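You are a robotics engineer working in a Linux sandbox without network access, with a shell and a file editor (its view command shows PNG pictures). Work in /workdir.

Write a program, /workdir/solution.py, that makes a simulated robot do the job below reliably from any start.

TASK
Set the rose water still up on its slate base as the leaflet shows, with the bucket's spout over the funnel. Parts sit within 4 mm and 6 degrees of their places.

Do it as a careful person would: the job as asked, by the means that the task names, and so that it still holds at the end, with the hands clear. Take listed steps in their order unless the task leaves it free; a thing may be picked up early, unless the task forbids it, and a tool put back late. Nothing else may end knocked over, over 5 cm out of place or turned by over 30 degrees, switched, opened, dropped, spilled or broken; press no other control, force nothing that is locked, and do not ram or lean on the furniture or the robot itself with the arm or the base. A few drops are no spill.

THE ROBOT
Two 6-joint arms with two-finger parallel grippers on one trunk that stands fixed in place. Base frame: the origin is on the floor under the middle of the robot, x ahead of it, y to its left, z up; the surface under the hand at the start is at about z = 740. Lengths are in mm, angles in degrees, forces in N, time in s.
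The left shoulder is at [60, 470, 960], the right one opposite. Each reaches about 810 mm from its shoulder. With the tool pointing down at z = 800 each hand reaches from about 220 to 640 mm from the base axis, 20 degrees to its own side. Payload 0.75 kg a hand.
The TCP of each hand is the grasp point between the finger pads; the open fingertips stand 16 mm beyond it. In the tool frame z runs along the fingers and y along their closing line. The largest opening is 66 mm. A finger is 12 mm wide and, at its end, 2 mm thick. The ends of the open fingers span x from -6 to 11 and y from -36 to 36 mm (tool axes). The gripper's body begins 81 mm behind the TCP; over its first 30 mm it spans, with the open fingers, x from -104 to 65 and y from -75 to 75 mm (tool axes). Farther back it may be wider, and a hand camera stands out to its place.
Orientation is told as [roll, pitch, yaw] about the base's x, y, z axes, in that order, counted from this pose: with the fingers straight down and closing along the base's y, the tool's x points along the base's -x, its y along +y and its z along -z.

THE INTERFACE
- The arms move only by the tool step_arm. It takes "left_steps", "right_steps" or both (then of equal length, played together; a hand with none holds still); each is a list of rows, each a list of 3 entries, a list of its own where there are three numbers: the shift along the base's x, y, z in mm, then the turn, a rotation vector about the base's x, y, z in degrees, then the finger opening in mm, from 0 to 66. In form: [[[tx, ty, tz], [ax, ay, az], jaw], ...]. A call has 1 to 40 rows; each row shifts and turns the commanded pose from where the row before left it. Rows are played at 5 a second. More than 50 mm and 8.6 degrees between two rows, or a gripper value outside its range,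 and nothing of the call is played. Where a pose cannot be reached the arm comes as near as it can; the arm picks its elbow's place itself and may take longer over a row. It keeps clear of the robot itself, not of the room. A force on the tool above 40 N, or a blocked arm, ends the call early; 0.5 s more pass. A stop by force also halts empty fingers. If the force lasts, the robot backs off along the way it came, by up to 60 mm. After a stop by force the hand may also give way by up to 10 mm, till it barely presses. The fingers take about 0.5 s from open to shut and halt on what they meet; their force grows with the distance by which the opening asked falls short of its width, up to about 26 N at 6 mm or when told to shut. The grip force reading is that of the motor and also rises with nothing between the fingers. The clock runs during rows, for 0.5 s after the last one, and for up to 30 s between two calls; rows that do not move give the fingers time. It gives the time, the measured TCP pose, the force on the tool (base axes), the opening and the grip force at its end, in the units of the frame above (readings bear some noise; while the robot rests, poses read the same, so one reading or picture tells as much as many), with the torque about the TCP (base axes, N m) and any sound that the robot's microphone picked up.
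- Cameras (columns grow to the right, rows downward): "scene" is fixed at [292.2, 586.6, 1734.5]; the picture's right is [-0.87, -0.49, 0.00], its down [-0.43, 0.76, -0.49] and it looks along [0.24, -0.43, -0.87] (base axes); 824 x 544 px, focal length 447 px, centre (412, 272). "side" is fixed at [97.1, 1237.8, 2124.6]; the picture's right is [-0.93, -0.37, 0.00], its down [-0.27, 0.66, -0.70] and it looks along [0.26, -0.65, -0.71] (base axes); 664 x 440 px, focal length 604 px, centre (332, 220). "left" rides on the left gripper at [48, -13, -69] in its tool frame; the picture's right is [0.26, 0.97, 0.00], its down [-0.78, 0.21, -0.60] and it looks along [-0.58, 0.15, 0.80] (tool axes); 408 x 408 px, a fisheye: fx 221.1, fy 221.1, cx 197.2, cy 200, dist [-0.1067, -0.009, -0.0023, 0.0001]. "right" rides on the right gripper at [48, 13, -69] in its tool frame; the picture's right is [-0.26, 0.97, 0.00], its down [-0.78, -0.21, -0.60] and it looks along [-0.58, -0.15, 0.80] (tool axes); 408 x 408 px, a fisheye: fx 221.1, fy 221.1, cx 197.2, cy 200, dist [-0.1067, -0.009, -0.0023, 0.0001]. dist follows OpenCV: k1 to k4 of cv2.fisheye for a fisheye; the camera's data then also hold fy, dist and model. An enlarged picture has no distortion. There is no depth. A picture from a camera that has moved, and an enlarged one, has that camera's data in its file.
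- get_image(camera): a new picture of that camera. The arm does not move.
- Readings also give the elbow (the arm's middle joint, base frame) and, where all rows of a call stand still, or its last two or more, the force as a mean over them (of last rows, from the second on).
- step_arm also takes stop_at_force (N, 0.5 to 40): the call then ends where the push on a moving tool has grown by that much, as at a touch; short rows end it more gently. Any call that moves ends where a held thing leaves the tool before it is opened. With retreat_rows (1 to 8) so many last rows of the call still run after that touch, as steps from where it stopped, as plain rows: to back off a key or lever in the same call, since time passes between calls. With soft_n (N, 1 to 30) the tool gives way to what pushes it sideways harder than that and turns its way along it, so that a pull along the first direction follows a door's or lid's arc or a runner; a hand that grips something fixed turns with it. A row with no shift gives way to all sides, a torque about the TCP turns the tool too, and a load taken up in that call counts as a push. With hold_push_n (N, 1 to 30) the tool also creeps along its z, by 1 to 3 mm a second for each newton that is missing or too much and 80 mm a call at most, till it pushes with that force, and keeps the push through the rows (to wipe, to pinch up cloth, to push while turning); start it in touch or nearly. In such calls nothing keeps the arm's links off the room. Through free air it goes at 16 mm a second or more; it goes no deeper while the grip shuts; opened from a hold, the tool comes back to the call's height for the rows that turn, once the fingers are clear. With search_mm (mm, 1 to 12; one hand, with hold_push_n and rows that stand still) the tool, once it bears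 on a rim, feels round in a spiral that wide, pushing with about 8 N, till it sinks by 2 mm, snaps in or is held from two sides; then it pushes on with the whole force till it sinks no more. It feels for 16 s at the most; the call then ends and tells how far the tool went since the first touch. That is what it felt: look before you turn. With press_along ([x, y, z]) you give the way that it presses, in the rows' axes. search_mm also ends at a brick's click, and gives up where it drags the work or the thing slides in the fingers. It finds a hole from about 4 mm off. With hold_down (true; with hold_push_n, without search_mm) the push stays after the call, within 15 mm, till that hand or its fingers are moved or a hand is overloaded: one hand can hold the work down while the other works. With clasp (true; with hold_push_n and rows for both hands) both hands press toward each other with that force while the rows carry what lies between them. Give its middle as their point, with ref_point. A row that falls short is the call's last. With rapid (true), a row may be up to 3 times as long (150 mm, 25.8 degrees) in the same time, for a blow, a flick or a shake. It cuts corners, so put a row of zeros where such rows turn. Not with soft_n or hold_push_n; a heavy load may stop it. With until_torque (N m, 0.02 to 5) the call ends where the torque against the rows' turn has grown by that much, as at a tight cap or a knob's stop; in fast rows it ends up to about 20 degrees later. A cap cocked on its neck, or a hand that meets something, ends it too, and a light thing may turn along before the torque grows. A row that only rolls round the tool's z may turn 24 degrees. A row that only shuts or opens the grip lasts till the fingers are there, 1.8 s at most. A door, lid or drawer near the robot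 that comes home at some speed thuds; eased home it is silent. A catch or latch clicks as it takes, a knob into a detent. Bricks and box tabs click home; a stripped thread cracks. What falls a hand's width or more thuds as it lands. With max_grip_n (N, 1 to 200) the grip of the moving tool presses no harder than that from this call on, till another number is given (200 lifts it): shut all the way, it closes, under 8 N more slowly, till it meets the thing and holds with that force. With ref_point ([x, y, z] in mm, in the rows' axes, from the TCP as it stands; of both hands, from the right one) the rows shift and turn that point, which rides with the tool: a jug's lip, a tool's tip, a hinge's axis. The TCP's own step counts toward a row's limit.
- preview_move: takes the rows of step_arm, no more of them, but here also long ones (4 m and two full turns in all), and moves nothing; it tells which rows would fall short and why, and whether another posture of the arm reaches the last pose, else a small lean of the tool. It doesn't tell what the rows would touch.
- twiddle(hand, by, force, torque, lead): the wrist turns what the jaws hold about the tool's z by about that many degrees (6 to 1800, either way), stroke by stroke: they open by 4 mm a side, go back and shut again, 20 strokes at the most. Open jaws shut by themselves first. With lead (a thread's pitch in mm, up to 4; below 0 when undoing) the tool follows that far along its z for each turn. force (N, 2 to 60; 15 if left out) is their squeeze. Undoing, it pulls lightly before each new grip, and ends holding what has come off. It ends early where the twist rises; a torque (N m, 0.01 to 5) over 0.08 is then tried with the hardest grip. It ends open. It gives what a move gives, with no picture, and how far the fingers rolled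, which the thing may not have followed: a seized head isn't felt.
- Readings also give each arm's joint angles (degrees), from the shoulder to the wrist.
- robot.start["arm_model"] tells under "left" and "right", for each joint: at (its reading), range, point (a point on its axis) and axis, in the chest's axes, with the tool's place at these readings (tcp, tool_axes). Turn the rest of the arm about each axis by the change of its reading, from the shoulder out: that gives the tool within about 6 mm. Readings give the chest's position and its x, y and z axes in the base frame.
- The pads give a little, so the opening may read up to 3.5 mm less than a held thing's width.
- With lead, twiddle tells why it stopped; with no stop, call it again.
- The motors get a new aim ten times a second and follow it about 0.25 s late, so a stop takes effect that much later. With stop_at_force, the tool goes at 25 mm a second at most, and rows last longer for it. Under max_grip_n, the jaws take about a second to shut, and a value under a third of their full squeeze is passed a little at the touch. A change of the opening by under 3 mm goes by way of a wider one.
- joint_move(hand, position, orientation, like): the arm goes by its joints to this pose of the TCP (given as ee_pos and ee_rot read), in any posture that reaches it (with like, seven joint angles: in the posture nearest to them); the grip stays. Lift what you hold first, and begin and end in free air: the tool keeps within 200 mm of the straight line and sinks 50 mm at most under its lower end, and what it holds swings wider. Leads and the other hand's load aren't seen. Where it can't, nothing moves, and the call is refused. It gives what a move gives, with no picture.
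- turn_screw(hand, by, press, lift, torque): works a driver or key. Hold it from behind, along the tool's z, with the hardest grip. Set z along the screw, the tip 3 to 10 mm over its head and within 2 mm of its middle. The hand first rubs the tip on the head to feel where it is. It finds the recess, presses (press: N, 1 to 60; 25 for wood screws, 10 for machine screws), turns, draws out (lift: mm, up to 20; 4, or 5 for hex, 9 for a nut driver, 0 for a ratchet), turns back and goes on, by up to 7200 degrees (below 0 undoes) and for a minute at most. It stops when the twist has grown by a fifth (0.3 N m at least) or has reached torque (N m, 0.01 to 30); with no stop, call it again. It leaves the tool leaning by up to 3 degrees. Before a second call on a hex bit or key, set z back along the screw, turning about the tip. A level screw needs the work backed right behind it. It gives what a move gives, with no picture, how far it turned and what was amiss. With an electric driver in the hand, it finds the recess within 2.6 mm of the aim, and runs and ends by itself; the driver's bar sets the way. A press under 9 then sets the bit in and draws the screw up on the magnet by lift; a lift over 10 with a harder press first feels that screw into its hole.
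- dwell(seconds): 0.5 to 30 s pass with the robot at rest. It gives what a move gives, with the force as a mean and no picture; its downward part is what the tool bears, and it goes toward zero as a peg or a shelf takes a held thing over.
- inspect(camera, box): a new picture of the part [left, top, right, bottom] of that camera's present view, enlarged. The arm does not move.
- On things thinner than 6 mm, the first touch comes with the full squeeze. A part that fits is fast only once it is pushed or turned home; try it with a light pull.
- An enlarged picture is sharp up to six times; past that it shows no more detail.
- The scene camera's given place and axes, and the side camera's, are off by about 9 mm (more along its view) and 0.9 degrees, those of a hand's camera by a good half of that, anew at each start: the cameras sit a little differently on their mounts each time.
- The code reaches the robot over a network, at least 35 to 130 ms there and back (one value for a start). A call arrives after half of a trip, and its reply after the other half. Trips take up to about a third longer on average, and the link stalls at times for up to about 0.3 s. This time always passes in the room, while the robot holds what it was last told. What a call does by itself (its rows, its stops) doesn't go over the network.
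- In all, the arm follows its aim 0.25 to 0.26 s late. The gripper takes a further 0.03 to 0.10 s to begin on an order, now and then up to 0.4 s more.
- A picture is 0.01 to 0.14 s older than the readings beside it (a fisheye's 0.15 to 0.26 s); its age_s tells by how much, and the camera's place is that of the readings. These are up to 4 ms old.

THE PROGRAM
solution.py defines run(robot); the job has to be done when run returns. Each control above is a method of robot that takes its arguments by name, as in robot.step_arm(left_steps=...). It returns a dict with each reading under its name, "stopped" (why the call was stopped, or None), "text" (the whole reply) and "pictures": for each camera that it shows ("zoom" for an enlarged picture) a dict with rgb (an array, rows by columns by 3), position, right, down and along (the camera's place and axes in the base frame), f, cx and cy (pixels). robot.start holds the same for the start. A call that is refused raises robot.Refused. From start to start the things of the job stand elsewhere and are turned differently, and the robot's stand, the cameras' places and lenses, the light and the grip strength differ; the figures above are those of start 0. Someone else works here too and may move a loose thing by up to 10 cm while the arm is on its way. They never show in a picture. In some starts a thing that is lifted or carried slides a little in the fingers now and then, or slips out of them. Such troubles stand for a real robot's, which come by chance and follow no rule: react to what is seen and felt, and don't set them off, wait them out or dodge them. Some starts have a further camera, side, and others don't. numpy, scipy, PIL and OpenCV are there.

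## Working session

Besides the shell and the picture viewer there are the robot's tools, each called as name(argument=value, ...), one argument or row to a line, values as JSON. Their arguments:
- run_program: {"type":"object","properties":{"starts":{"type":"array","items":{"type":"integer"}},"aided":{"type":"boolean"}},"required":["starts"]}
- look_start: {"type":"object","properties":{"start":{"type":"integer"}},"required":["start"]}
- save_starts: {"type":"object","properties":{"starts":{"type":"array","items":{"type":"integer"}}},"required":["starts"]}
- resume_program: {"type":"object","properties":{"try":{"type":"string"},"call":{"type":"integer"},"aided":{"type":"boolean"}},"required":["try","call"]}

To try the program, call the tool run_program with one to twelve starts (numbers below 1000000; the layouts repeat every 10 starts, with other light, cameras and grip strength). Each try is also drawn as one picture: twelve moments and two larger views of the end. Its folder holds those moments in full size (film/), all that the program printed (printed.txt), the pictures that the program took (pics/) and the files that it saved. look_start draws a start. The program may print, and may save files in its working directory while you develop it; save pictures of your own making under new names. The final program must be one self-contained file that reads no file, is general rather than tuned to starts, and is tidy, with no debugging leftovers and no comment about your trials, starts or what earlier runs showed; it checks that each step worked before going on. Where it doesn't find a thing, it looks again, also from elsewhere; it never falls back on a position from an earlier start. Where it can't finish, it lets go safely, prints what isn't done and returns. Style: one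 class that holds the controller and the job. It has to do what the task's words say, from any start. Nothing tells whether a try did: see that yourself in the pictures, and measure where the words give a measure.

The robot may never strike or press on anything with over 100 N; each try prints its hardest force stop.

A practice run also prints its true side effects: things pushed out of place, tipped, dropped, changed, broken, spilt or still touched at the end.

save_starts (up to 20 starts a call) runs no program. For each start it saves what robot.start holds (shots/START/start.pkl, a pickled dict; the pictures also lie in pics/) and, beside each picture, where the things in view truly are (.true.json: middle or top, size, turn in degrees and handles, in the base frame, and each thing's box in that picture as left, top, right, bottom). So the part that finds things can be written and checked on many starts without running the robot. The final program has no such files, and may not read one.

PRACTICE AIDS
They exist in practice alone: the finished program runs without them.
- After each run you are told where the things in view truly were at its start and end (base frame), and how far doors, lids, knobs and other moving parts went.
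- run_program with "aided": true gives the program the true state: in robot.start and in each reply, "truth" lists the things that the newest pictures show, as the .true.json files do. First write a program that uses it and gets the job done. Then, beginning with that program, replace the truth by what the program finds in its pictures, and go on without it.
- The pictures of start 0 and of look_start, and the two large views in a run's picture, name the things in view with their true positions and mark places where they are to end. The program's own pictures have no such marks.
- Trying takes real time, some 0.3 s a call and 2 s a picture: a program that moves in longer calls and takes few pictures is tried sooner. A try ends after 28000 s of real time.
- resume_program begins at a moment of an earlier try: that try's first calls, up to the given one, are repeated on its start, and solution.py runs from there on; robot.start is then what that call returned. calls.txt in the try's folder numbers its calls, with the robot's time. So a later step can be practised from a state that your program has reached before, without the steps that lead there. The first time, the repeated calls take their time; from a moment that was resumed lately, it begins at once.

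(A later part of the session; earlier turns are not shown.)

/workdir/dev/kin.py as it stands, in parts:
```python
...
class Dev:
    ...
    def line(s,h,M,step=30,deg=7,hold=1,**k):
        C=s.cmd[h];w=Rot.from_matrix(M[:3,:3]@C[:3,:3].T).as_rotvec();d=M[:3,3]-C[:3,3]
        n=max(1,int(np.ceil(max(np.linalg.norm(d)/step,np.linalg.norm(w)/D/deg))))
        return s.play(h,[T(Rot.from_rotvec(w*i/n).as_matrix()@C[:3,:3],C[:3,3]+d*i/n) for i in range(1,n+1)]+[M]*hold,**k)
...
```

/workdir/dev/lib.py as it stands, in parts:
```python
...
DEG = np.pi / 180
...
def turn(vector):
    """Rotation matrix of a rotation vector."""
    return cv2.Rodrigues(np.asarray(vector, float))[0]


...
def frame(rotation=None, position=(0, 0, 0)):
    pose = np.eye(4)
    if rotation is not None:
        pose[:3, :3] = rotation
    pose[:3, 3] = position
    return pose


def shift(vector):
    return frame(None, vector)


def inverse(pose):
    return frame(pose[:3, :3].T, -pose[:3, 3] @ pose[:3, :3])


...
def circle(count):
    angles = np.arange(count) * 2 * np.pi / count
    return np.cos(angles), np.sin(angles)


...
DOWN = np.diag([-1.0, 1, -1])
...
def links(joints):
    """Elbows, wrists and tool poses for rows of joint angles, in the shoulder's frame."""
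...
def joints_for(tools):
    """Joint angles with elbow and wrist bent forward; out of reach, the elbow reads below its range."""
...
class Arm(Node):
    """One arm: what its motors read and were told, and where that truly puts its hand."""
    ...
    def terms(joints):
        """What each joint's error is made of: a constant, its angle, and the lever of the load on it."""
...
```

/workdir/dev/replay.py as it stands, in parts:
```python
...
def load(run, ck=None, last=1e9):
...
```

```bash
cd /workdir; cat src/c_estimate.py
```

```text
# ------------------------------------------------------------------ estimation
# Cameras, arms and things are frames in one tree. One Kalman filter holds the errors of them all.

class Filter:
    def __init__(self):
        self.members, self.covariance = [], np.zeros((0, 0))

    def enrol(self, member, covariance):
        """Takes in a member with `absorb`; gives its slice of the state."""
        first = len(self.covariance)
        self.covariance = block_diag(self.covariance, covariance)
        self.members.append(member)
        return slice(first, len(self.covariance))

    def surprise(self, jacobian, miss, noise):
        return miss @ np.linalg.solve(jacobian @ self.covariance @ jacobian.T + noise, miss)

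    def update(self, measure):
        """Takes in a measurement; `measure` gives its jacobian, miss and noise at the present estimate."""
        moved = np.zeros(len(self.covariance))
        for _ in range(2):
            jacobian, miss, noise = measure()
            shared = self.covariance @ jacobian.T
            gain = shared @ np.linalg.inv(jacobian @ shared + noise)
            step = gain @ (miss + jacobian @ moved) - moved
            moved += step
            for member in self.members:
                member.absorb(step[member.slot])
        shrunk = self.covariance - gain @ shared.T
        self.covariance = (shrunk + shrunk.T) / 2

    def redefine(self, slot, rows, noise):
        """From now on the errors in the slot are `rows` times the present state, plus noise."""
        self.covariance[slot] = rows @ self.covariance
        self.covariance[:, slot] = self.covariance @ rows.T
        self.covariance[slot, slot] += noise


class Node:
    """A frame with an uncertain pose in its parent; its error is a twist in its own axes."""

    def __init__(self, belief, parent, local, covariance):
        self.belief, self.parent, self.local = belief, parent, local
        self.slot = belief.enrol(self, covariance)

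    @property
    def pose(self):
        return self.parent.pose @ self.local if self.parent else self.local

    def absorb(self, error):
        self.local = self.local @ frame(turn(error[3:]), error[:3])

    def inherited(self, pivot):
        return self.parent.jacobian(pivot) if self.parent else np.zeros((6, len(self.belief.covariance)))

    def own(self, pivot):
        pose = self.pose
        return lever(pivot - pose[:3, 3]) @ both(pose[:3, :3])

    def jacobian(self, pivot):
        """How the filter's errors move this frame, as a twist in base axes about the pivot."""
        rows = self.inherited(pivot)
        rows[:, self.slot] = self.own(pivot)
        return rows


class Thing(Node):
    def __init__(self, belief, kind):
        super().__init__(belief, None, np.eye(4), np.eye(6))
        self.kind, self.name, self.shape = kind, kind.name, kind.shape
        self.known, self.seated, self.failed = False, False, []

    @property
    def centre(self):
        return apply(self.pose, self.shape.centre)

    def put(self, pose, covariance, beside=None, parent=None):
        """Believes the thing at the pose, with the errors of the node `beside` and more of its own."""
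        self.parent, self.known = parent, True
        self.local = inverse(parent.pose) @ pose if parent else pose
        centre = self.centre
        rows, back = self.inherited(centre), np.linalg.inv(self.own(centre))
        rows = (beside.jacobian(centre) if beside else 0) - rows
        self.belief.redefine(self.slot, back @ rows, back @ covariance @ back.T)

    def hand_to(self, parent, covariance):
        """Leaves the thing where it is and lets it ride with another parent, or with none."""
        pose, centre = self.pose, self.centre
        rows, back = self.jacobian(centre), np.linalg.inv(self.own(centre))
        self.parent, self.local = parent, inverse(parent.pose) @ pose if parent else pose
        self.belief.redefine(self.slot, back @ (rows - self.inherited(centre)), back @ covariance @ back.T)

    def loosen(self, covariance):
        self.hand_to(self.parent, covariance)


# ------------------------------------------------------------------------ arms
# Joints: waist, shoulder, elbow, forearm roll, wrist pitch, wrist roll, in radians.

DOWN = np.diag([-1.0, 1, -1])
UPPER_ARM, FOREARM, HAND = np.array([60.0, 0, 300]), 300.0, 199.7
LOWEST = np.array([-120, -60, 20, -168, 6, -170]) * DEG
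HIGHEST = np.array([120, 70.5, 165, 168, 120, 170]) * DEG
MIDDLE = np.array([0, 10, 90, 0, 60, 0]) * DEG
PLAY = np.array([.27, .66, .5, .18, .15, .22]) * DEG
OPEN, FINGER_BALLS, ARM_BALLS = 66.0, 54, 11


def links(joints):
    """Elbows, wrists and tool poses for rows of joint angles, in the shoulder's frame."""
    upper = about("ZY", joints[:, :2])
    fore = about("ZY", np.c_[joints[:, 0], joints[:, 1] + joints[:, 2]])
    hand = fore @ about("ZYZ", joints[:, 3:])
    elbow = upper @ UPPER_ARM
    wrist = elbow + FOREARM * fore[:, :, 2]
    return elbow, wrist, frames(hand, wrist + HAND * hand[:, :, 2])


def joints_for(tools):
    """Joint angles with elbow and wrist bent forward; out of reach, the elbow reads below its range."""
    wrist = tools[:, :3, 3] - HAND * tools[:, :3, 2]
    waist, out, upper = np.arctan2(wrist[:, 1], wrist[:, 0]), norm(wrist[:, :2]), norm(UPPER_ARM)
    bend = np.arccos(np.clip((norm(wrist) ** 2 - upper ** 2 - FOREARM ** 2) / (2 * upper * FOREARM), -1, 1))
    lean = np.arctan2(out, wrist[:, 2]) - np.arctan2(FOREARM * np.sin(bend), upper + FOREARM * np.cos(bend))
    crook = np.arctan2(UPPER_ARM[0], UPPER_ARM[2])
    w = about("ZY", np.c_[waist, lean + bend]).transpose(0, 2, 1) @ tools[:, :3, :3]
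    return np.c_[waist, lean - crook, bend + crook, np.arctan2(w[:, 1, 2], w[:, 0, 2]),
                 np.arccos(np.clip(w[:, 2, 2], -1, 1)), np.arctan2(w[:, 2, 1], -w[:, 2, 0])]


def in_range(joints, margin=0.0):
    return np.all((joints > LOWEST + margin) & (joints < HIGHEST - margin), axis=-1)


@lru_cache(8)
def finger_shape(opening):
    gap = opening / 2 - .17
    cuts = ((16, -1.54, 8.3, 0, 1.5), (-30, -18.96, 17.29, 4.82, 22.05), (-62, -32, 30, 6, 24))
    loops = np.array([[(a, gap + c, z), (b, gap + c, z), (b, gap + d, z), (a, gap + d, z)] for z, a, b, c, d in cuts])
    return Shape([Block(loops[k:k + 2] * [1, side, 1]) for k in (0, 1) for side in (1, -1)])


@lru_cache(16)
def hand_balls(opening, side):
    """Balls (x, y, z, radius) in the tool's frame: FINGER_BALLS over the fingers, then those over the rest."""
    cuts = ((14.8, -2, 8.6, 1.2, 1.2), (10, -4, 9.6, 2.4, 1.9), (4, -6, 10.8, 4.2, 2.9), (-4, -9, 12.2, 6.4, 4.3),
            (-14, -13, 14.2, 9.2, 6), (-26, -17.5, 16.6, 12.6, 8.2), (-41, -23, 22, 14.5, 9.5),
            (-57, -29, 30, 16, 11), (-70, -22, 22, 17, 12))
    fingers = [(x, sign * (opening / 2 + y), z, r) for z, low, high, y, r in cuts
               for x in np.linspace(low + r, high - r, 3) for sign in (1, -1)]
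    rail = [(x, y, -90, 20) for x in (-9, 9) for y in range(-60, 61, 20)]
    housing = [(-80, y, -121, 32) for y in (-16, 16)] + [(-45, 0, -128, 22)]
    lens = [(55, -15 * side, -84, 17), (32, -10 * side, -88, 12)]
    return np.array(fingers + rail + housing + lens + [(0, 0, -122, 38), (0, 0, -152, 42), (0, 0, -190, 48)])


class Arm(Node):
    """One arm: what its motors read and were told, and where that truly puts its hand."""

    def __init__(self, belief, name, reply):
        self.name, self.side = name, 1 if name == "left" else -1
        self.shoulder = shift((60, 470 * self.side, 960))
        self.faults = np.zeros((3, 6))
        sizes = np.r_[1.2, 1.2, 1.2, 2.2, 2.2, 2.2, np.full(6, .4), 0, .7, .7, 0, .7, 0] * DEG
        super().__init__(belief, Node(belief, None, self.shoulder, spread(6, .5)), np.eye(4), np.diag(sizes ** 2))
        self.tool = Node(belief, self, np.eye(4), self.wander)
        picture = reply["pictures"][name]
        self.camera = Node(belief, self.tool, inverse(self.read_pose(reply)) @ camera_pose(picture), spread(4.5, .4))
        self.joints = self.aim = joints_for((inverse(self.shoulder) @ self.read_pose(reply))[None])[0]
        self.sag_bias, self.adrift = np.zeros(6), True
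        self.jaw = self.opening = OPEN
        self.held = self.grip = self.origin = None
        self.read(reply)

    wander = spread(.6, .13)

    def read_pose(self, reply):
        rotation = Rotation.from_euler("xyz", reply[self.name + "_ee_rot"], degrees=True).as_matrix()
        return frame(rotation @ DOWN, reply[self.name + "_ee_pos"])

    def read(self, reply):
        """Takes new readings. The small errors that no term explains change as the hand moves."""
        before, now = links(self.joints[None])[2][0], inverse(self.shoulder) @ self.read_pose(reply)
        self.joints, self.opening = joints_for(now[None])[0], reply[self.name + "_grip_width"]
        if reply[self.name + "_joint angles"][5] < 0:
            self.joints[3:] = self.joints[3:] * [1, -1, 1] - np.pi * np.sign(self.joints[3:]) * [1, 0, 1]
        gone = twist_between(before, now, before[:3, 3])
        kept = np.exp(-norm(gone[:3]) / 300 - norm(gone[3:]) / (40 * DEG) - .015)
        self.absorb(np.zeros(18))
        slot, local = self.tool.slot, self.tool.local
        self.tool.local = frame(turn(kept * turn_vector(local[:3, :3])), kept * local[:3, 3])
        self.belief.redefine(slot, kept * np.eye(len(self.belief.covariance))[slot], (1 - kept ** 2) * self.wander)

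    @staticmethod
    def terms(joints):
        """What each joint's error is made of: a constant, its angle, and the lever of the load on it."""
        elbow, wrist, tools = links(joints)
        out = np.c_[np.cos(joints[:, 0]), np.sin(joints[:, 0]), np.zeros(len(joints))]
        levers = np.zeros_like(joints)
        for joint, point in ((1, 0), (2, elbow), (4, wrist)):
            levers[:, joint] = np.sum((tools[:, :3, 3] - point) * out, 1) / 600
        return np.stack([np.ones_like(joints), joints - MIDDLE, levers], 1)

    def true_joints(self, joints):
        return joints + np.sum(self.terms(joints) * self.faults, 1)

    def true_links(self, joints):
        base, (elbow, wrist, tools) = self.parent.pose, links(self.true_joints(joints))
        return apply(base, elbow), apply(base, wrist), base @ tools @ self.tool.local

    def solve(self, tools):
        """The readings at which the hand truly has these poses."""
        joints = goal = joints_for(inverse(self.parent.pose) @ tools @ inverse(self.tool.local))
        for _ in range(2):
            joints = goal - np.sum(self.terms(joints) * self.faults, 1)
        return joints

    def sag(self, joints):
        """How far the aim must lie beyond a posture to hold the arm's weight there."""
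        levers = self.terms(joints[None])[0, 2]
        return np.array([0, -.35 - 1.0 * levers[1], -.65, 0, -.1 - .5 * levers[4], 0]) * DEG + self.sag_bias

    def absorb(self, error):
        self.faults = self.faults + error.reshape(3, 6)
        self.local = links(self.true_joints(self.joints[None]))[2][0]

    def balls(self, joints, opening):
        """Centres for each row of joints, and radii, of balls that cover fingers, hand and arm, in that order."""
        elbow, wrist, tools = self.true_links(joints)
        hand, shoulder = hand_balls(opening, self.side), self.parent.pose[:3, 3]
        fore = [wrist + share * (elbow - wrist) for share in np.linspace(.1, 1, 7)]
        upper = [elbow + share * (shoulder - elbow) for share in (.2, .4, .6, .8)]
        centres = hand[:, :3] @ tools[:, :3, :3].transpose(0, 2, 1) + tools[:, None, :3, 3]
        return np.concatenate([centres, np.stack(fore + upper, 1)], 1), np.r_[hand[:, 3], [46] * 4, [58] * 3, [66] * 4]

    def turns(self, pivot):
        """The twist about the pivot that each joint gives the hand."""
        base, joints = self.parent.pose, self.true_joints(self.joints[None])
        elbow, wrist, tool = (link[0] for link in links(joints))
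        across, along = turn(EZ * joints[0, 0]) @ EY, unit(wrist - elbow)
        axes = np.array([EZ, across, across, along, turn(along * joints[0, 3]) @ across, tool[:3, 2]]) @ base[:3, :3].T
        points = apply(base, np.array([0 * EZ, 0 * EZ, elbow, wrist, wrist, wrist]))
        return np.c_[cross(axes, pivot - points), axes].T

    def own(self, pivot):
        return (self.turns(pivot)[:, None] * self.terms(self.joints[None])[0]).reshape(6, -1)


def camera_pose(picture):
    axes = np.array([picture["right"], picture["down"], picture["along"]], float).T
    return frame(Rotation.from_matrix(axes).as_matrix(), picture["position"])
```

```bash
cd /workdir; cat src/f_plan.py; cat dev/replay.py
```

```text
# -------------------------------------------------------------------- planning

FAR, LIFT, BACK, HOVER = 30.0, 32.0, 45.0, 25.0
STRIDE = np.array([500, 500, 400, 120, 200, 80])
PLATFORM_EDGE, PLATFORM_TOP, ROOM_SIDE = 200, 850, 780


class Grip:
    """A way to pinch a thing: the hand's poses in the thing's frame, one for each side it may come from.

    The fingertips go `beyond` the site and lean by `tilt` from its axis. A `tight` grip is for
    cramped or far places: it opens less, comes in more from above and makes do with less room.
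    """

    def __init__(self, kind, number, beyond, tilt, tight):
        self.site, self.width = kind.grips[number]
        self.tilt, self.opening = tilt, min(OPEN, round(self.width + (12 if tight else 16)))
        self.rise, self.least = (2.0, -1.0) if tight else (0.0, 0.0)
        self.tools = self.site @ SPINS @ frame(turn(-EY * tilt) @ DOWN) @ shift((-2.7, 0, beyond - 16))
        self.cost = 1.2 * number + .3 * (8 - beyond)
        self.free = np.full(AZIMUTHS, True) if tight else np.arange(AZIMUTHS) % 2 == 0
        for opening, back, gap in ((self.width + 3, 0, .2), (self.opening, 0, 2), (self.opening, 10, 2), (self.opening, 25, 2)):
            balls, tools = hand_balls(opening, 0), self.backed(self.tools[:AZIMUTHS if kind.keyed else 1], back)
            centres = balls[:, :3] @ tools[:, :3, :3].transpose(0, 2, 1) + tools[:, None, :3, 3]
            gaps = kind.shape.distance(centres.reshape(-1, 3)).reshape(len(tools), -1) - balls[:, 3]
            self.free &= (gaps[:, :FINGER_BALLS].min(1) > gap) & (gaps[:, FINGER_BALLS:].min(1) > 5)

    def backed(self, tools, distance):
        """Hand poses drawn back along the way in."""
        tools = tools.copy()
        tools[..., :3, 3] += distance * unit(self.rise * EZ - tools[..., :3, 2])
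        return tools


@lru_cache(2)
def grips_for(kind, tight):
    grips = [Grip(kind, number, beyond, tilt * DEG, tight) for number in range(len(kind.grips)) for beyond in (8, 4)
             for tilt in (range(-135, 136, 5) if tight else range(-180, 180, 15))]
    return [grip for grip in grips if grip.free.any()]


class Planner:
    """Chooses grips, places and ways that keep clear of all that the scene holds."""

    def __init__(self, scene):
        self.scene, self.floor = scene, TABLE + 180
        self.chance, self.eyes = np.random.default_rng(0), []

    def gaps(self, centres, radii, but):
        """How far each ball is from the nearest thing, up to FAR."""
        x, y, z = centres.transpose(2, 0, 1)
        floor = np.where(x > PLATFORM_EDGE, self.floor, TABLE)
        gaps = np.min([z - floor, np.maximum(x - PLATFORM_EDGE, z - PLATFORM_TOP), ROOM_SIDE - np.abs(y)], 0)
        gaps, radii = np.minimum(gaps - radii, FAR), np.broadcast_to(radii, gaps.shape)
        for thing in self.scene.known(but):
            near = np.nonzero(norm(centres - thing.centre) - radii < thing.shape.radius + FAR)
            points = apply(inverse(thing.pose), centres[near])
            close = norm(np.maximum(np.abs(points - thing.shape.centre) - thing.shape.half, 0)) - radii[near] < FAR
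            if close.any():
                near, doubt = tuple(index[close] for index in near), 2 * max(0, thing.kind.rough - 1)
                gaps[near] = np.minimum(gaps[near], thing.shape.distance(points[close]) - radii[near] - doubt)
        return gaps

    def room(self, arm, joints, opening, but=()):
        """For each posture, by how much the arm is farther from things and from itself than it must be."""
        centres, radii = arm.balls(joints, opening)
        margins = np.r_[np.full(FINGER_BALLS, 2.0), np.full(len(radii) - FINGER_BALLS - ARM_BALLS, 7), [15] * ARM_BALLS]
        hand, own = slice(FINGER_BALLS - 6, -ARM_BALLS - 3), slice(1 - ARM_BALLS, None)
        apart = norm(centres[:, hand, None] - centres[:, None, own]) - radii[hand, None] - radii[own]
        return np.where(apart.min((1, 2)) > -6, self.gaps(centres, radii + margins, but).min(1), -FAR)

    def rate(self, arm, tools, grip, thing, lift, leeway=0.0):
        """How well the hand can come to each pose, and lift the thing from it; -inf if it cannot."""
        joints, least = arm.solve(tools), grip.least - leeway
        left, scores = np.flatnonzero(in_range(joints, -leeway * DEG)), np.full(len(tools), -np.inf)
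        room, spare = np.full(len(tools), 6.0), np.full(len(tools), 14.0)
        for poses in (tools, grip.backed(tools, BACK), shift(EZ * lift) @ tools, grip.backed(tools, BACK / 2)):
            if len(left):
                postures = arm.solve(poses[left])
                spare[left] = np.minimum(spare[left], np.minimum(postures - LOWEST, HIGHEST - postures).min(1) / DEG)
                keep = (spare[left] > 3 + 3 * grip.least - leeway) & (np.abs(postures - joints[left]).max(1) < 40 * DEG)
                left, postures = left[keep], postures[keep]
            if len(left):
                room[left] = np.minimum(room[left], self.room(arm, postures, grip.opening, [thing]))
                left = left[room[left] > least]
        scores[left] = room[left] + .35 * spare[left] - np.abs(joints[left]) @ [0, 0, 0, 1, 0, .5]
        return scores

    def rate_grips(self, arm, grips, thing, pose, lift, wanted=True):
        """The same for each grip, by rows, from each side, on the thing at a pose."""
        tools, scores = pose @ np.array([grip.tools for grip in grips]), np.full((len(grips), AZIMUTHS), -np.inf)
        for opening, grip in {grip.opening: grip for grip in grips}.items():
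            some = wanted & np.array([one.free & (one.opening == opening) for one in grips])
            if some.any():
                scores[some] = self.rate(arm, tools[some], grip, thing, lift)
        weight = cross(apply(pose, thing.shape.centre) - apply(pose, np.array([one.site[:3, 3] for one in grips])), EZ)
        return scores - .08 * np.abs(np.sum(weight[:, None] * tools[..., :3, 1], -1))

    def rate_goal(self, grips, thing, goal, lift):
        """For each arm, how well each grip serves to put the thing at the goal, turned as it may be."""
        if thing.kind.keyed:
            return [np.max([self.rate_grips(arm, grips, thing, goal @ spin, lift) for spin in thing.kind.turns], 0)
                    for arm in self.scene.arms]
        return [self.rate_grips(arm, grips, thing, goal, lift).max(1, keepdims=True) for arm in self.scene.arms]

    def choose_grip(self, grips, thing, pose, ends):
        """The best (score, arm, grip, hand pose) to take the thing from a pose, given each grip's worth at the end."""
        if not thing.kind.keyed:
            pose = pose @ frame(turn(EZ * np.arctan2(pose[2, 1], pose[2, 0])))
        own, best = np.array([grip.tools for grip in grips]), None
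        costs = [[grip.cost] for grip in grips] + np.abs(own[..., 2, 0] + .45)
        for tool in thing.failed:
            costs += 3 * (np.sum((pose @ own)[..., :3, :3] * tool[:3, :3], (2, 3)) > 2.75)
        for arm, end in zip(self.scene.arms, ends):
            scores = self.rate_grips(arm, grips, thing, pose, LIFT, np.isfinite(end)) + end - costs
            row, side = np.unravel_index(np.argmax(scores), scores.shape)
            if scores[row, side] > (best[0] if best else -np.inf):
                best = scores[row, side], arm, grips[row], pose @ own[row, side]
        return best

    def choose_turn(self, arm, goal, lift):
        """How the goal is best turned about its axis for the thing as it now lies in the hand, or None."""
        thing = arm.held
        tools = goal @ thing.kind.turns @ inverse(thing.local)
        scores = self.rate(arm, tools, arm.grip, thing, lift, 2) - .002 * norm(STRIDE * (arm.solve(tools) - arm.joints))
        return thing.kind.turns[np.argmax(scores)] if np.isfinite(scores.max()) else None

    def free_spots(self, thing):
        """Upright poses for the thing on free table or board between the arms, the roomiest first."""
        kind, places = thing.kind, grid_of(range(370, 661, 20), range(-400, 401, 20), TABLE)
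        places[:, 2] = self.scene.ground(places)
        others = np.vstack([apply(other.pose, other.kind.skin) for other in self.scene.known([thing])])
        free = cdist(places[:, :2], others[:, :2]).min(1) - np.abs(kind.skin[:, :2]).max()
        free[places[:, 2] > TABLE + BOARD] = 0
        worth = np.minimum(free, 50) - .15 * norm(places[:, :2] - [450, 0])
        for _ in range(12):
            best = np.argmax(np.where(free > 10, worth, -np.inf))
            if free[best] > 10:
                free[norm(places - places[best]) < 45] = 0
                yield from shift(places[best]) @ (SPINS[:AZIMUTHS // kind.fold:6] if kind.keyed else SPINS[:1])

    def plan(self, thing):
        """(arm, grip, hand pose, stopover): how to take the thing to its seat, or else to a stopover."""
        kind, seat, options = thing.kind, self.scene.seat(thing), []
        for tight in (False, True):
            grips = grips_for(kind, tight)
            options.append((grips, self.rate_goal(grips, thing, seat, kind.depth + HOVER)))
            direct = self.choose_grip(grips, thing, thing.pose, options[-1][1])
            if direct:
                return *direct[1:], None
        for first_grips, _ in options:
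            for grips, ends in options:
                found = []
                for spot in self.free_spots(thing):
                    onward = self.choose_grip(grips, thing, spot, ends)
                    first = onward and self.choose_grip(first_grips, thing, thing.pose,
                                                        self.rate_goal(first_grips, thing, spot, HOVER))
                    found += [(onward[0] + first[0] - .3 * len(found), *first[1:], spot)] if first else []
                    if len(found) >= 4:
                        break
                if found:
                    return max(found, key=lambda one: one[0])[1:]
        return None

    def way_room(self, arm, joints, opening):
        """The room on a way: for the arm, for what it holds, and from the other arm."""
        room, (centres, radii) = self.room(arm, joints, opening, [arm.held]), arm.balls(joints, opening)
        centres, radii = centres[:, FINGER_BALLS - 12:], radii[FINGER_BALLS - 12:]
        if arm.held:
            tools, points = arm.true_links(joints)[2], apply(arm.held.local, thin_out(arm.held.kind.skin, 16))
            load = points @ tools[:, :3, :3].transpose(0, 2, 1) + tools[:, None, :3, 3]
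            room = np.minimum(room, self.gaps(load, 8.0, [arm.held]).min(1))
            centres, radii = np.concatenate([centres, load], 1), np.r_[radii, np.full(len(points), 8)]
        other = self.scene.other(arm)
        theirs, sizes = other.balls(other.joints[None], OPEN)
        apart = (cdist(centres.reshape(-1, 3), theirs[0]) - sizes).min(1).reshape(len(joints), -1) - radii
        return np.minimum(room, apart.min(1) - 25)

    def route(self, arm, goal, opening, berth, tipping):
        """Postures that lead the arm to a posture by straight joint moves, or None.

        The way keeps a berth where its ends allow, and tips what is held by no more than `tipping` beyond them.
        """
        ends = np.array([arm.joints, goal])
        tools, slack = arm.true_links(ends)[2], self.way_room(arm, ends, opening) - 1
        whole = twist_between(*tools, tools[0, :3, 3])
        poses = [shift(EZ * lift) @ nudge(tools[0], share * whole, tools[0, :3, 3]) @ shift(-EZ * back)
                 for share in (0, .33, .67, 1) for lift, back in ((0, 50), (50, 0), (60, 60), (130, 0), (210, 0))]
        random = ends[0] + self.chance.uniform(-.1, 1.1, (60, 1)) * (ends[1] - ends[0]) \
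            + self.chance.normal((0, -.35, 0, 0, .2, 0), (.2, .2, .25, .2, .3, .3), (60, 6))
        nodes = np.vstack([arm.solve(np.array(poses)), random])
        nodes = nodes[in_range(nodes)]
        nodes = np.vstack([ends, nodes[self.way_room(arm, nodes, opening) > berth]])

        def lean(joints):
            return np.arccos(np.clip(arm.true_links(joints)[2][:, 2, :3] @ arm.held.local[:3, 2], -1, 1))

        def is_free(a, b):
            joints = np.linspace(nodes[a], nodes[b], int(lengths[a, b] / 14) + 3)
            need = np.minimum(np.min(slack + .008 * berth * cdist(joints * STRIDE, ends * STRIDE), 1), berth)
            return np.all(self.way_room(arm, joints, opening) > need) and not (
                arm.held and lean(joints).max() > lean(ends).max() + tipping)

        lengths, proven = cdist(nodes * STRIDE, nodes * STRIDE) + 30, set()
        for _ in range(300):
            before, path = dijkstra(lengths, indices=0, return_predecessors=True)[1], [1]
            while path[0] > 0:
                path.insert(0, before[path[0]])
            if path[0] < 0:
                break
            for a, b in zip(path, path[1:]):
                if (a, b) not in proven and not is_free(a, b):
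                    lengths[a, b] = lengths[b, a] = 0
                    break
                proven.add((a, b))
            else:
                return nodes[path]
        return None

    def viewpoint(self, arm, points, distance, but=()):
        """A posture from which the hand's camera sees the points clearly and unlike before, or None."""
        scene, target = self.scene, points.mean(0)
        window = unit(np.array([-.3, .07 * arm.side, .95]))
        angles = self.chance.uniform((-180, 5, -100), (180, 60, 100), (600, 3)) * DEG * [1, -1, 1]
        turns = about("ZYZ", angles) @ DOWN @ swing(window, EZ)
        sights = turns @ window
        eyes = target - distance * self.chance.uniform(.85, 1.4, (len(sights), 1)) * sights
        joints = arm.solve(frames(turns, eyes - turns @ arm.camera.local[:3, 3]))
        worth = -.001 * norm(STRIDE * (joints - arm.joints)) - .3 * np.abs(joints[:, 3]) - .005 * norm(eyes - target)
        for eye in self.eyes[-8:]:
            worth -= 2 * np.exp(-norm(eyes - eye) / (.4 * distance))
        usable = np.flatnonzero(in_range(joints, 5 * DEG))
        usable = usable[self.room(arm, joints[usable], OPEN) > 15] if len(usable) else usable
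        usable, points = usable[np.argsort(-worth[usable])[:12]], points[::1 + len(points) // 40]
        if not len(usable):
            return None
        best = max(usable, key=lambda k: worth[k] - 4 * scene.screen(eyes[k], but, arms=[scene.other(arm)])(points).mean())
        self.eyes.append(eyes[best])
        return joints[best]

    def rest_postures(self, arm):
        """Folded postures, those first that hide least of the table from the fixed cameras."""
        scene, places = self.scene, grid_of(range(320, 720, 50), range(-550, 551, 50), TABLE + 30)
        postures = np.array([[waist * arm.side, -28, 122, 0, 72, 0] for waist in (-78, -45, 0, 30)]) * DEG

        def hiding(posture):
            covers = [arm.balls(posture[None], OPEN)]
            return sum(behind_balls(scene.cameras[name].pose[:3, 3], covers, places).mean() * weight
                       for name, weight in zip(scene.fixed, (1, .5)))
        return sorted(postures, key=hiding)
"""usage: from replay import *; b, robot = load('011_start39'[, 'pot'])  -> builder + robot that replays recorded replies"""
import sys, os, pickle, glob, types, cv2, numpy as np
class Diverged(BaseException): pass
class Robot:
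    class Refused(Exception): pass
    def __init__(s, run, first=0, last=1e9):
        d = f'/workdir/runs/{run}'; s.rec, s.last = {}, last; f = open(d + '/rec.pkl', 'rb'); zs = []
        s.start = pickle.load(open(d + '/start.pkl', 'rb')) if os.path.exists(d + '/start.pkl') else None
        while True:
            try: r = pickle.load(f)
            except EOFError: break
            s.rec[r[0]] = r
            if r[1] == 'inspect': zs.append(r[0])
        files = sorted(glob.glob(d + '/pics/*_zoom.png'), key=lambda p: int(p.split('/')[-1].split('_')[0]))
        s.files = dict(zip(zs, files[-len(zs):])); s.n = first
    def data(s, n):
        p = dict(s.rec[n][3]['pictures']['zoom']); p['rgb'] = cv2.imread(s.files[n])[:, :, ::-1].copy(); return p
    def __getattr__(s, name):
        def call(**k):
            s.n += 1
            if s.n > s.last or s.n not in s.rec or s.rec[s.n][1] != name or k.get('camera') != s.rec[s.n][2].get('camera'): raise Diverged(s.n, name)
            rep = dict(s.rec[s.n][3])
            if name == 'inspect': rep['pictures'] = {'zoom': s.data(s.n)}
            return rep
        return call
def load(run, ck=None, last=1e9):
    d = f'/tmp/rp_start{run.split("start")[-1]}'; os.makedirs(d + '/ov', exist_ok=True); os.chdir(d)
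    m = types.ModuleType('<run_path>'); sys.modules['<run_path>'] = m
    exec(compile(open('/workdir/dev/lib.py').read() + open('/workdir/dev/wrap.py').read(), '/workdir/solution.py', 'exec'), m.__dict__)
    r = Robot(run, 0, last); spy = m.Spy(r)
    if ck:
        u = m.Upk(open(f'/workdir/runs/{run}/ck_{ck}.pkl', 'rb')); u.robot = spy; spy.n, dd = u.load(); r.n = spy.n; b = m.Dev.__new__(m.Dev); b.__dict__ = dd
    else: b = m.Dev(spy)
    return m, b, r
```

```bash
cd /workdir/dev; export OMP_NUM_THREADS=1 OPENBLAS_NUM_THREADS=1; cat > t_fric.py <<'E'
from lib import *
import pickle, glob
np.set_printoptions(precision=2, suppress=True, linewidth=200)
def moves(run):
    f=open(f'/workdir/runs/{run}/rec.pkl','rb'); cmd={}; last={}; out=[]
    while True:
        try: n,name,k,rep=pickle.load(f)
        except EOFError: break
        if name not in('step_arm','joint_move'): continue
        h=k.get('hand') or ('left' if 'left_steps' in k else 'right'); sh=inverse(shift((60,470*(1 if h=='left' else -1),960)))
        P=lambda p,r: frame(Rotation.from_euler('xyz',r,degrees=True).as_matrix()@DOWN,p)
        q=joints_for((sh@P(rep[h+'_ee_pos'],rep[h+'_ee_rot']))[None])[0]
        if name=='joint_move': cmd[h]=P(k['position'],k['orientation']); last[h]=q; continue
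        if h not in cmd: continue
        T=[cmd[h]]
        for t,a,j in k[h+'_steps']: T.append(frame(turn(np.array(a)*DEG)@T[-1][:3,:3],T[-1][:3,3]+t))
        cmd[h]=T[-1]; A=joints_for(sh@np.array(T))
        if rep['stopped']: cmd.pop(h); continue
        out.append(dict(n=n,h=h,A=A/DEG,q0=last[h]/DEG,q=q/DEG,w=rep[h+'_grip_width'],jaw=j,F=np.array(rep[h+'_ft_force']),pos=np.array(rep[h+'_ee_pos']),cmd=T[-1][:3,3])); last[h]=q
    return out
if __name__=='__main__':
    D={r.split('/')[-1]:moves(r.split('/')[-1]) for r in sorted(glob.glob('/workdir/runs/013_*'))}
    pickle.dump(D,open('/tmp/fric.pkl','wb'))
    for m in D['013_start54']:
        if 66<m['n']<100: print(m['n'],'dq',m['q']-m['q0'],'aim-q',m['A'][-1]-m['q'],'F',m['F'].round(0))
E
python t_fric.py
```

```text
69 dq [ 0.04  1.91 -0.42 -2.96 -1.31  3.22] aim-q [ 0.02 -0.73 -0.9  -0.6  -0.48  0.4 ] F [-3. -6.  2.]
71 dq [-0.    1.15  0.02 -2.89 -1.4   2.76] aim-q [-0.03 -0.5  -0.66  0.31  0.07 -0.33] F [-2. -4.  4.]
73 dq [-0.01 -0.69  0.59  1.1   0.73 -0.96] aim-q [ 0.01 -2.38 -0.44  1.03  0.31 -1.49] F [ 4.  5. -4.]
75 dq [-0.01  0.75 -0.58 -0.65 -0.54  0.69] aim-q [ 0.04 -0.56 -1.33  0.27  0.11 -0.53] F [-4. -8.  3.]
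77 dq [-0.01 -0.67 -0.28  2.12  1.12 -2.16] aim-q [ 0.06 -2.43 -1.04  0.58  0.19 -1.03] F [ 1.  1. -2.]
79 dq [-0.01  0.81 -0.37 -1.04 -0.5   1.14] aim-q [ 0.18 -0.64 -1.04  0.02  0.02 -0.26] F [-3. -5.  2.]
81 dq [ 0.03 -0.74  0.2   2.32  0.98 -2.66] aim-q [ 0.14 -2.47 -0.1  -0.14  0.12 -0.03] F [ 4.  4. -4.]
83 dq [ 0.01  0.81 -0.45 -1.41 -0.43  1.68] aim-q [ 0.12 -0.68 -0.96 -0.69 -0.35  0.57] F [-4. -5.  2.]
85 dq [-0.01 -0.79  0.35  0.77  0.7  -0.98] aim-q [ 0.12 -2.43 -0.28  0.84  0.14 -0.97] F [ 3.  6. -4.]
87 dq [-0.01  0.72 -0.42 -0.96 -0.7   1.09] aim-q [ 0.13 -0.6  -1.09  0.16 -0.19 -0.16] F [-2. -3.  2.]
89 dq [ 0.04 -0.74  0.21  2.14  0.8  -2.13] aim-q [ 0.08 -2.44 -0.18  0.19  0.11 -0.45] F [ 2.  4. -2.]
91 dq [-0.01  0.91 -0.6  -1.75 -0.71  1.66] aim-q [ 0.04 -0.77 -0.81  0.01 -0.19  0.06] F [-2. -3.  2.]
93 dq [ 0.04 -0.8   0.37  1.95  0.77 -2.  ] aim-q [-0.   -2.53 -0.07  0.16  0.14 -0.31] F [ 4.  4. -4.]
95 dq [-0.04  0.65 -0.19 -1.14 -0.63  1.28] aim-q [-0.03 -0.63 -0.89 -0.64 -0.23  0.62] F [-2. -3.  1.]
97 dq [ 0.05 -0.62  0.04  0.56  0.89 -0.58] aim-q [ 0.03 -2.57  0.01  0.85  0.04 -1.05] F [ 4.  6. -4.]
99 dq [-0.04  0.8  -0.33 -1.49 -0.57  1.81] aim-q [ 0.07 -0.78 -0.92  0.7  -0.29 -0.84] F [-3. -5.  2.]
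```

```bash
cd /workdir/dev; export OMP_NUM_THREADS=1 OPENBLAS_NUM_THREADS=1; cat > t_fric2.py <<'E'
from lib import *
import pickle
np.set_printoptions(precision=2, suppress=True, linewidth=200)
D=pickle.load(open('/tmp/fric.pkl','rb'))
def rfit(X,y):
    w=np.ones(len(y))
    for _ in range(8):
        c=np.linalg.lstsq(X*w[:,None],y*w,rcond=None)[0]; r=y-X@c; s=1.48*np.median(np.abs(r)); w=1/np.sqrt(1+(r/s/1.5)**2)
    return c,s
for j in (0,1,2,3,4,5):
  print('joint',j)
  for run,M in list(D.items())[:6 if j in(1,2) else 2]:
    o=''
    for h in('left','right'):
        X=[];y=[]
        for m in M:
            A=m['A']
            if m['h']!=h or len(A)<6 or m['q'][4]<25: continue
            d=A[-1,j]-A[max(1,len(A)-8),j]; dq=m['q'][j]-m['q0'][j]
            if abs(d)<.15 or abs(dq)<.25 or d*dq<0: continue
            if np.abs(m['A'][-1]-m['q']).max()>5: continue
            q=m['q']*DEG; el,wr,T=(x[0] for x in links(q[None])); out=np.r_[np.cos(q[0]),np.sin(q[0]),0]
            lev=Arm.terms(q[None])[0,2]; L={0:lev[1],1:(.25*el+.55*wr+.2*T[:3,3])@out/500,2:(.7*wr+.3*T[:3,3]-el)@out/300,3:lev[4],4:lev[4]*3,5:0}[j]
            s=np.sign(d); X.append([1,L,s,s*abs(L)]); y.append(A[-1,j]-m['q'][j])
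        c,s=rfit(np.array(X),np.array(y)); o+=f' {h[0]} n{len(y):3d} {c} s{s:.2f}'
    print(' ',run[-2:],o)
E
python t_fric2.py
```

```text
joint 0
  50  l n 26 [ 0.09 -0.09  0.17  0.18] s0.09 r n 46 [-0.01  0.    0.04  0.21] s0.12
  52  l n117 [ 0.02  0.04  0.31 -0.01] s0.10 r n 48 [-0.19  0.24  0.49 -0.17] s0.09
joint 1
  50  l n 75 [ 0.01 -1.17 -0.1   0.97] s0.18 r n107 [-0.   -1.73  0.04  0.92] s0.21
  52  l n220 [-0.01 -1.61  0.06  0.84] s0.28 r n 78 [ 0.37 -1.88  0.49  0.25] s0.15
  53  l n 86 [ 0.03 -1.56  0.02  0.82] s0.19 r n137 [ 0.21 -2.02  0.25  0.68] s0.20
  54  l n 54 [ 0.13 -1.62  0.09  0.74] s0.11 r n 93 [ 0.17 -1.88  0.26  0.61] s0.11
  55  l n 58 [ 0.27 -1.75  0.26  0.54] s0.15 r n128 [ 0.35 -2.17  0.13  0.79] s0.24
  57  l n109 [ 0.29 -1.88  0.51  0.39] s0.18 r n 95 [ 0.12 -1.43  0.13  0.79] s0.36
joint 2
  50  l n 77 [ 1.49 -2.6   0.93 -0.44] s0.30 r n123 [-0.19 -0.29 -0.46  0.97] s0.33
  52  l n250 [ 0.39 -1.17  0.01  0.4 ] s0.33 r n 96 [-0.5   0.15  1.2  -0.89] s0.30
  53  l n 94 [ 0.37 -1.07  0.15  0.29] s0.35 r n171 [-0.77  0.8   0.83 -0.36] s0.36
  54  l n 63 [-0.03 -0.58  0.31  0.08] s0.13 r n 67 [-0.1  -0.17  0.9  -0.47] s0.34
  55  l n 66 [-0.01 -0.57  0.4   0.08] s0.24 r n161 [-1.9   1.7   1.05 -0.68] s0.51
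  57  l n117 [-2.12  1.98  0.69 -0.33] s0.30 r n131 [-1.22  0.16  1.2  -0.72] s0.62
joint 3
  50  l n 35 [-0.22  2.11  0.14 -0.41] s0.20 r n 97 [ 0.08  0.66  0.13 -0.21] s0.21
  52  l n234 [-0.09 -0.06  0.21 -0.28] s0.28 r n 83 [ 0.15 -0.45  0.37 -0.91] s0.32
joint 4
  50  l n 76 [-0.01  0.49 -0.08  0.51] s0.21 r n143 [-0.03 -0.32  0.09  0.15] s0.31
  52  l n261 [ 0.26 -0.17  0.06  0.06] s0.28 r n100 [-0.16 -0.26  0.12 -0.13] s0.28
joint 5
  50  l n 41 [0.15 0.   0.22 0.  ] s0.25 r n110 [-0.1  0.   0.2  0. ] s0.24
  52  l n239 [0.06 0.   0.2  0.  ] s0.29 r n 96 [-0.1   0.    0.32  0.  ] s0.30
```

```bash
cd /workdir/dev; export OMP_NUM_THREADS=1 OPENBLAS_NUM_THREADS=1; cat > t_fric3.py <<'E'
from lib import *
import pickle
import matplotlib; matplotlib.use('Agg')
E
python t_fric3.py 2>&1 | tail -1; cat > t_fric3.py <<'E'
from lib import *
import pickle
np.set_printoptions(precision=2, suppress=True, linewidth=200)
D=pickle.load(open('/tmp/fric.pkl','rb'))
im=np.full((900,1500,3),255,'u1')
for c,(run,h) in enumerate((('013_start54','right'),('013_start52','left'),('013_start57','right'))):
  for r,j in enumerate((1,2,4)):
    for m in D[run]:
        A=m['A']
        if m['h']!=h or len(A)<6: continue
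        d=A[-1,j]-A[max(1,len(A)-8),j]; dq=m['q'][j]-m['q0'][j]
        if abs(d)<.1 or abs(dq)<.2 or d*dq<0: continue
        q=m['q']*DEG; el,wr,T=(x[0] for x in links(q[None])); out=np.r_[np.cos(q[0]),np.sin(q[0]),0]
        L={1:(.25*el+.55*wr+.2*T[:3,3])@out/500,2:(.7*wr+.3*T[:3,3]-el)@out/400,4:(T[:3,3]-wr)@out/400+.5}[j]
        held=m['jaw']==0; col=((0,0,255) if d>0 else (255,0,0))
        p=(int(c*500+20+L*380),int(r*300+100-(A[-1,j]-m['q'][j])*(55 if j==1 else 70)))
        cv2.circle(im,p,4 if abs(dq)>3 else 2,col,-1 if held else 1)
    cv2.line(im,(c*500,r*300+100),(c*500+480,r*300+100),(0,0,0),1)
cv2.imwrite('/workdir/view/a.png',im)
E
python t_fric3.py
```

```text
ModuleNotFoundError: No module named 'matplotlib'
```

View /workdir/view/a.png

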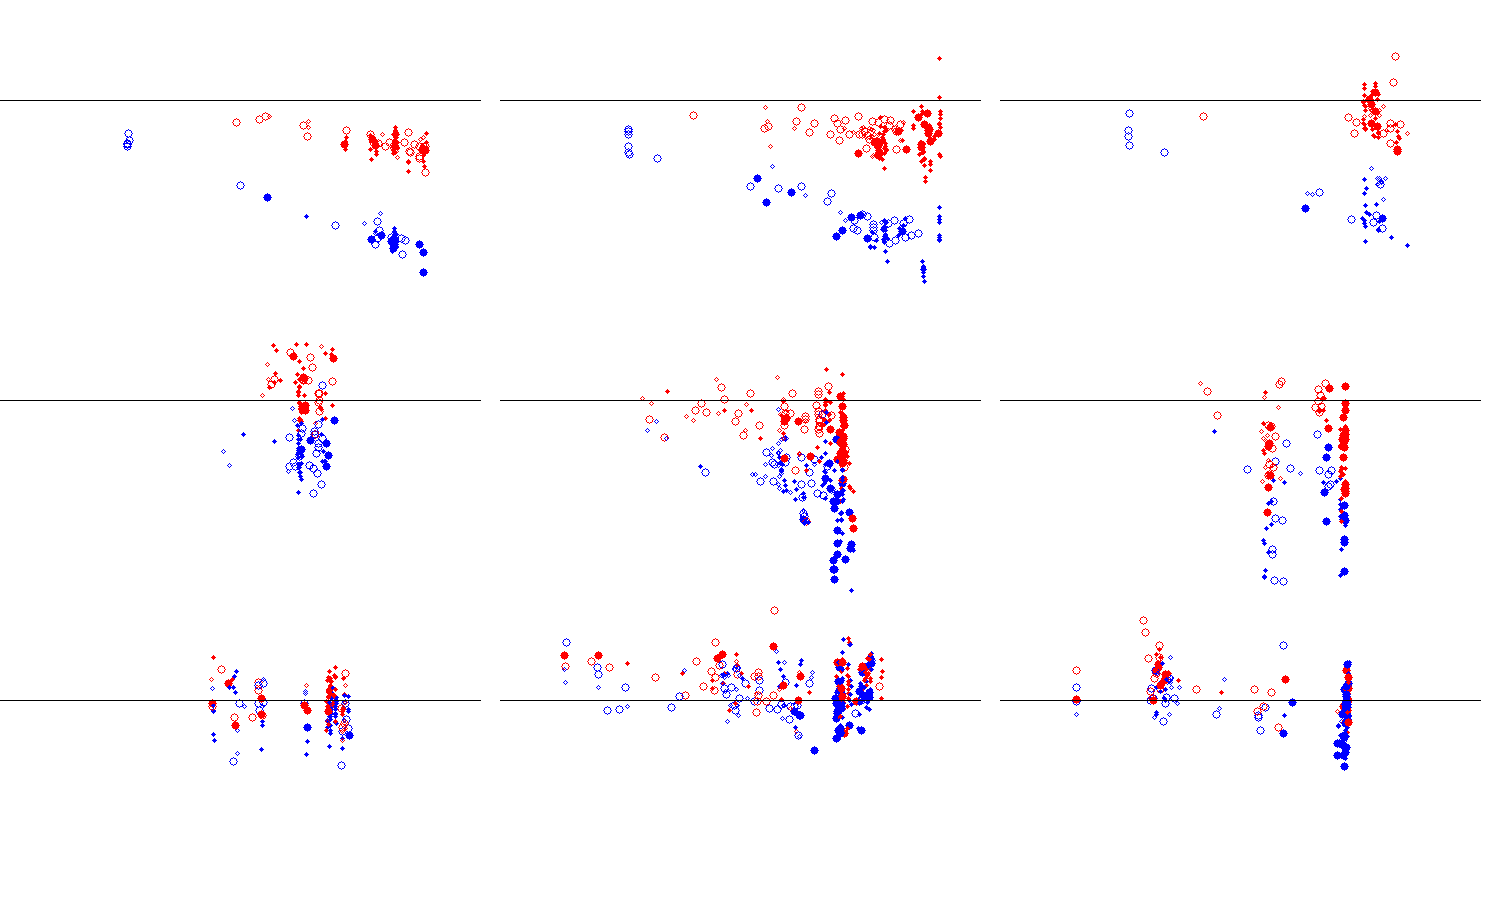

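```bash
cd /workdir/dev; export OMP_NUM_THREADS=1 OPENBLAS_NUM_THREADS=1; cat > t_fric3.py <<'E'
from lib import *
import pickle
np.set_printoptions(precision=2, suppress=True, linewidth=200)
D=pickle.load(open('/tmp/fric.pkl','rb'))
im=np.full((900,1300,3),255,'u1')
for c,(run,h) in enumerate((('013_start57','right'),)):
  M=[m for m in D[run] if m['h']==h]
  for r,j in enumerate((0,1,2,4)):
    prev=None
    for i,m in enumerate(M):
        A=m['A']
        d=A[-1,j]-A[max(0,len(A)-8),j]; dq=m['q'][j]-m['q0'][j]
        held=m['jaw']==0; col=((0,0,255) if dq>.1 else (255,0,0) if dq<-.1 else (0,160,0))
        p=(int(10+i*1280/len(M)),int(r*220+80-(A[-1,j]-m['q'][j])*50))
        cv2.circle(im,p,4 if abs(dq)>3 else 2,col,-1 if held else 1)
        if prev: cv2.line(im,prev,p,(200,200,200))
        prev=p
        if r==0 and i%20==0: cv2.putText(im,str(m['n']),(p[0],20),0,.4,(0,0,0))
    cv2.line(im,(0,r*220+80),(1300,r*220+80),(0,0,0),1)
cv2.imwrite('/workdir/view/a.png',im)
E
python t_fric3.py
```

```text
(no output)
```

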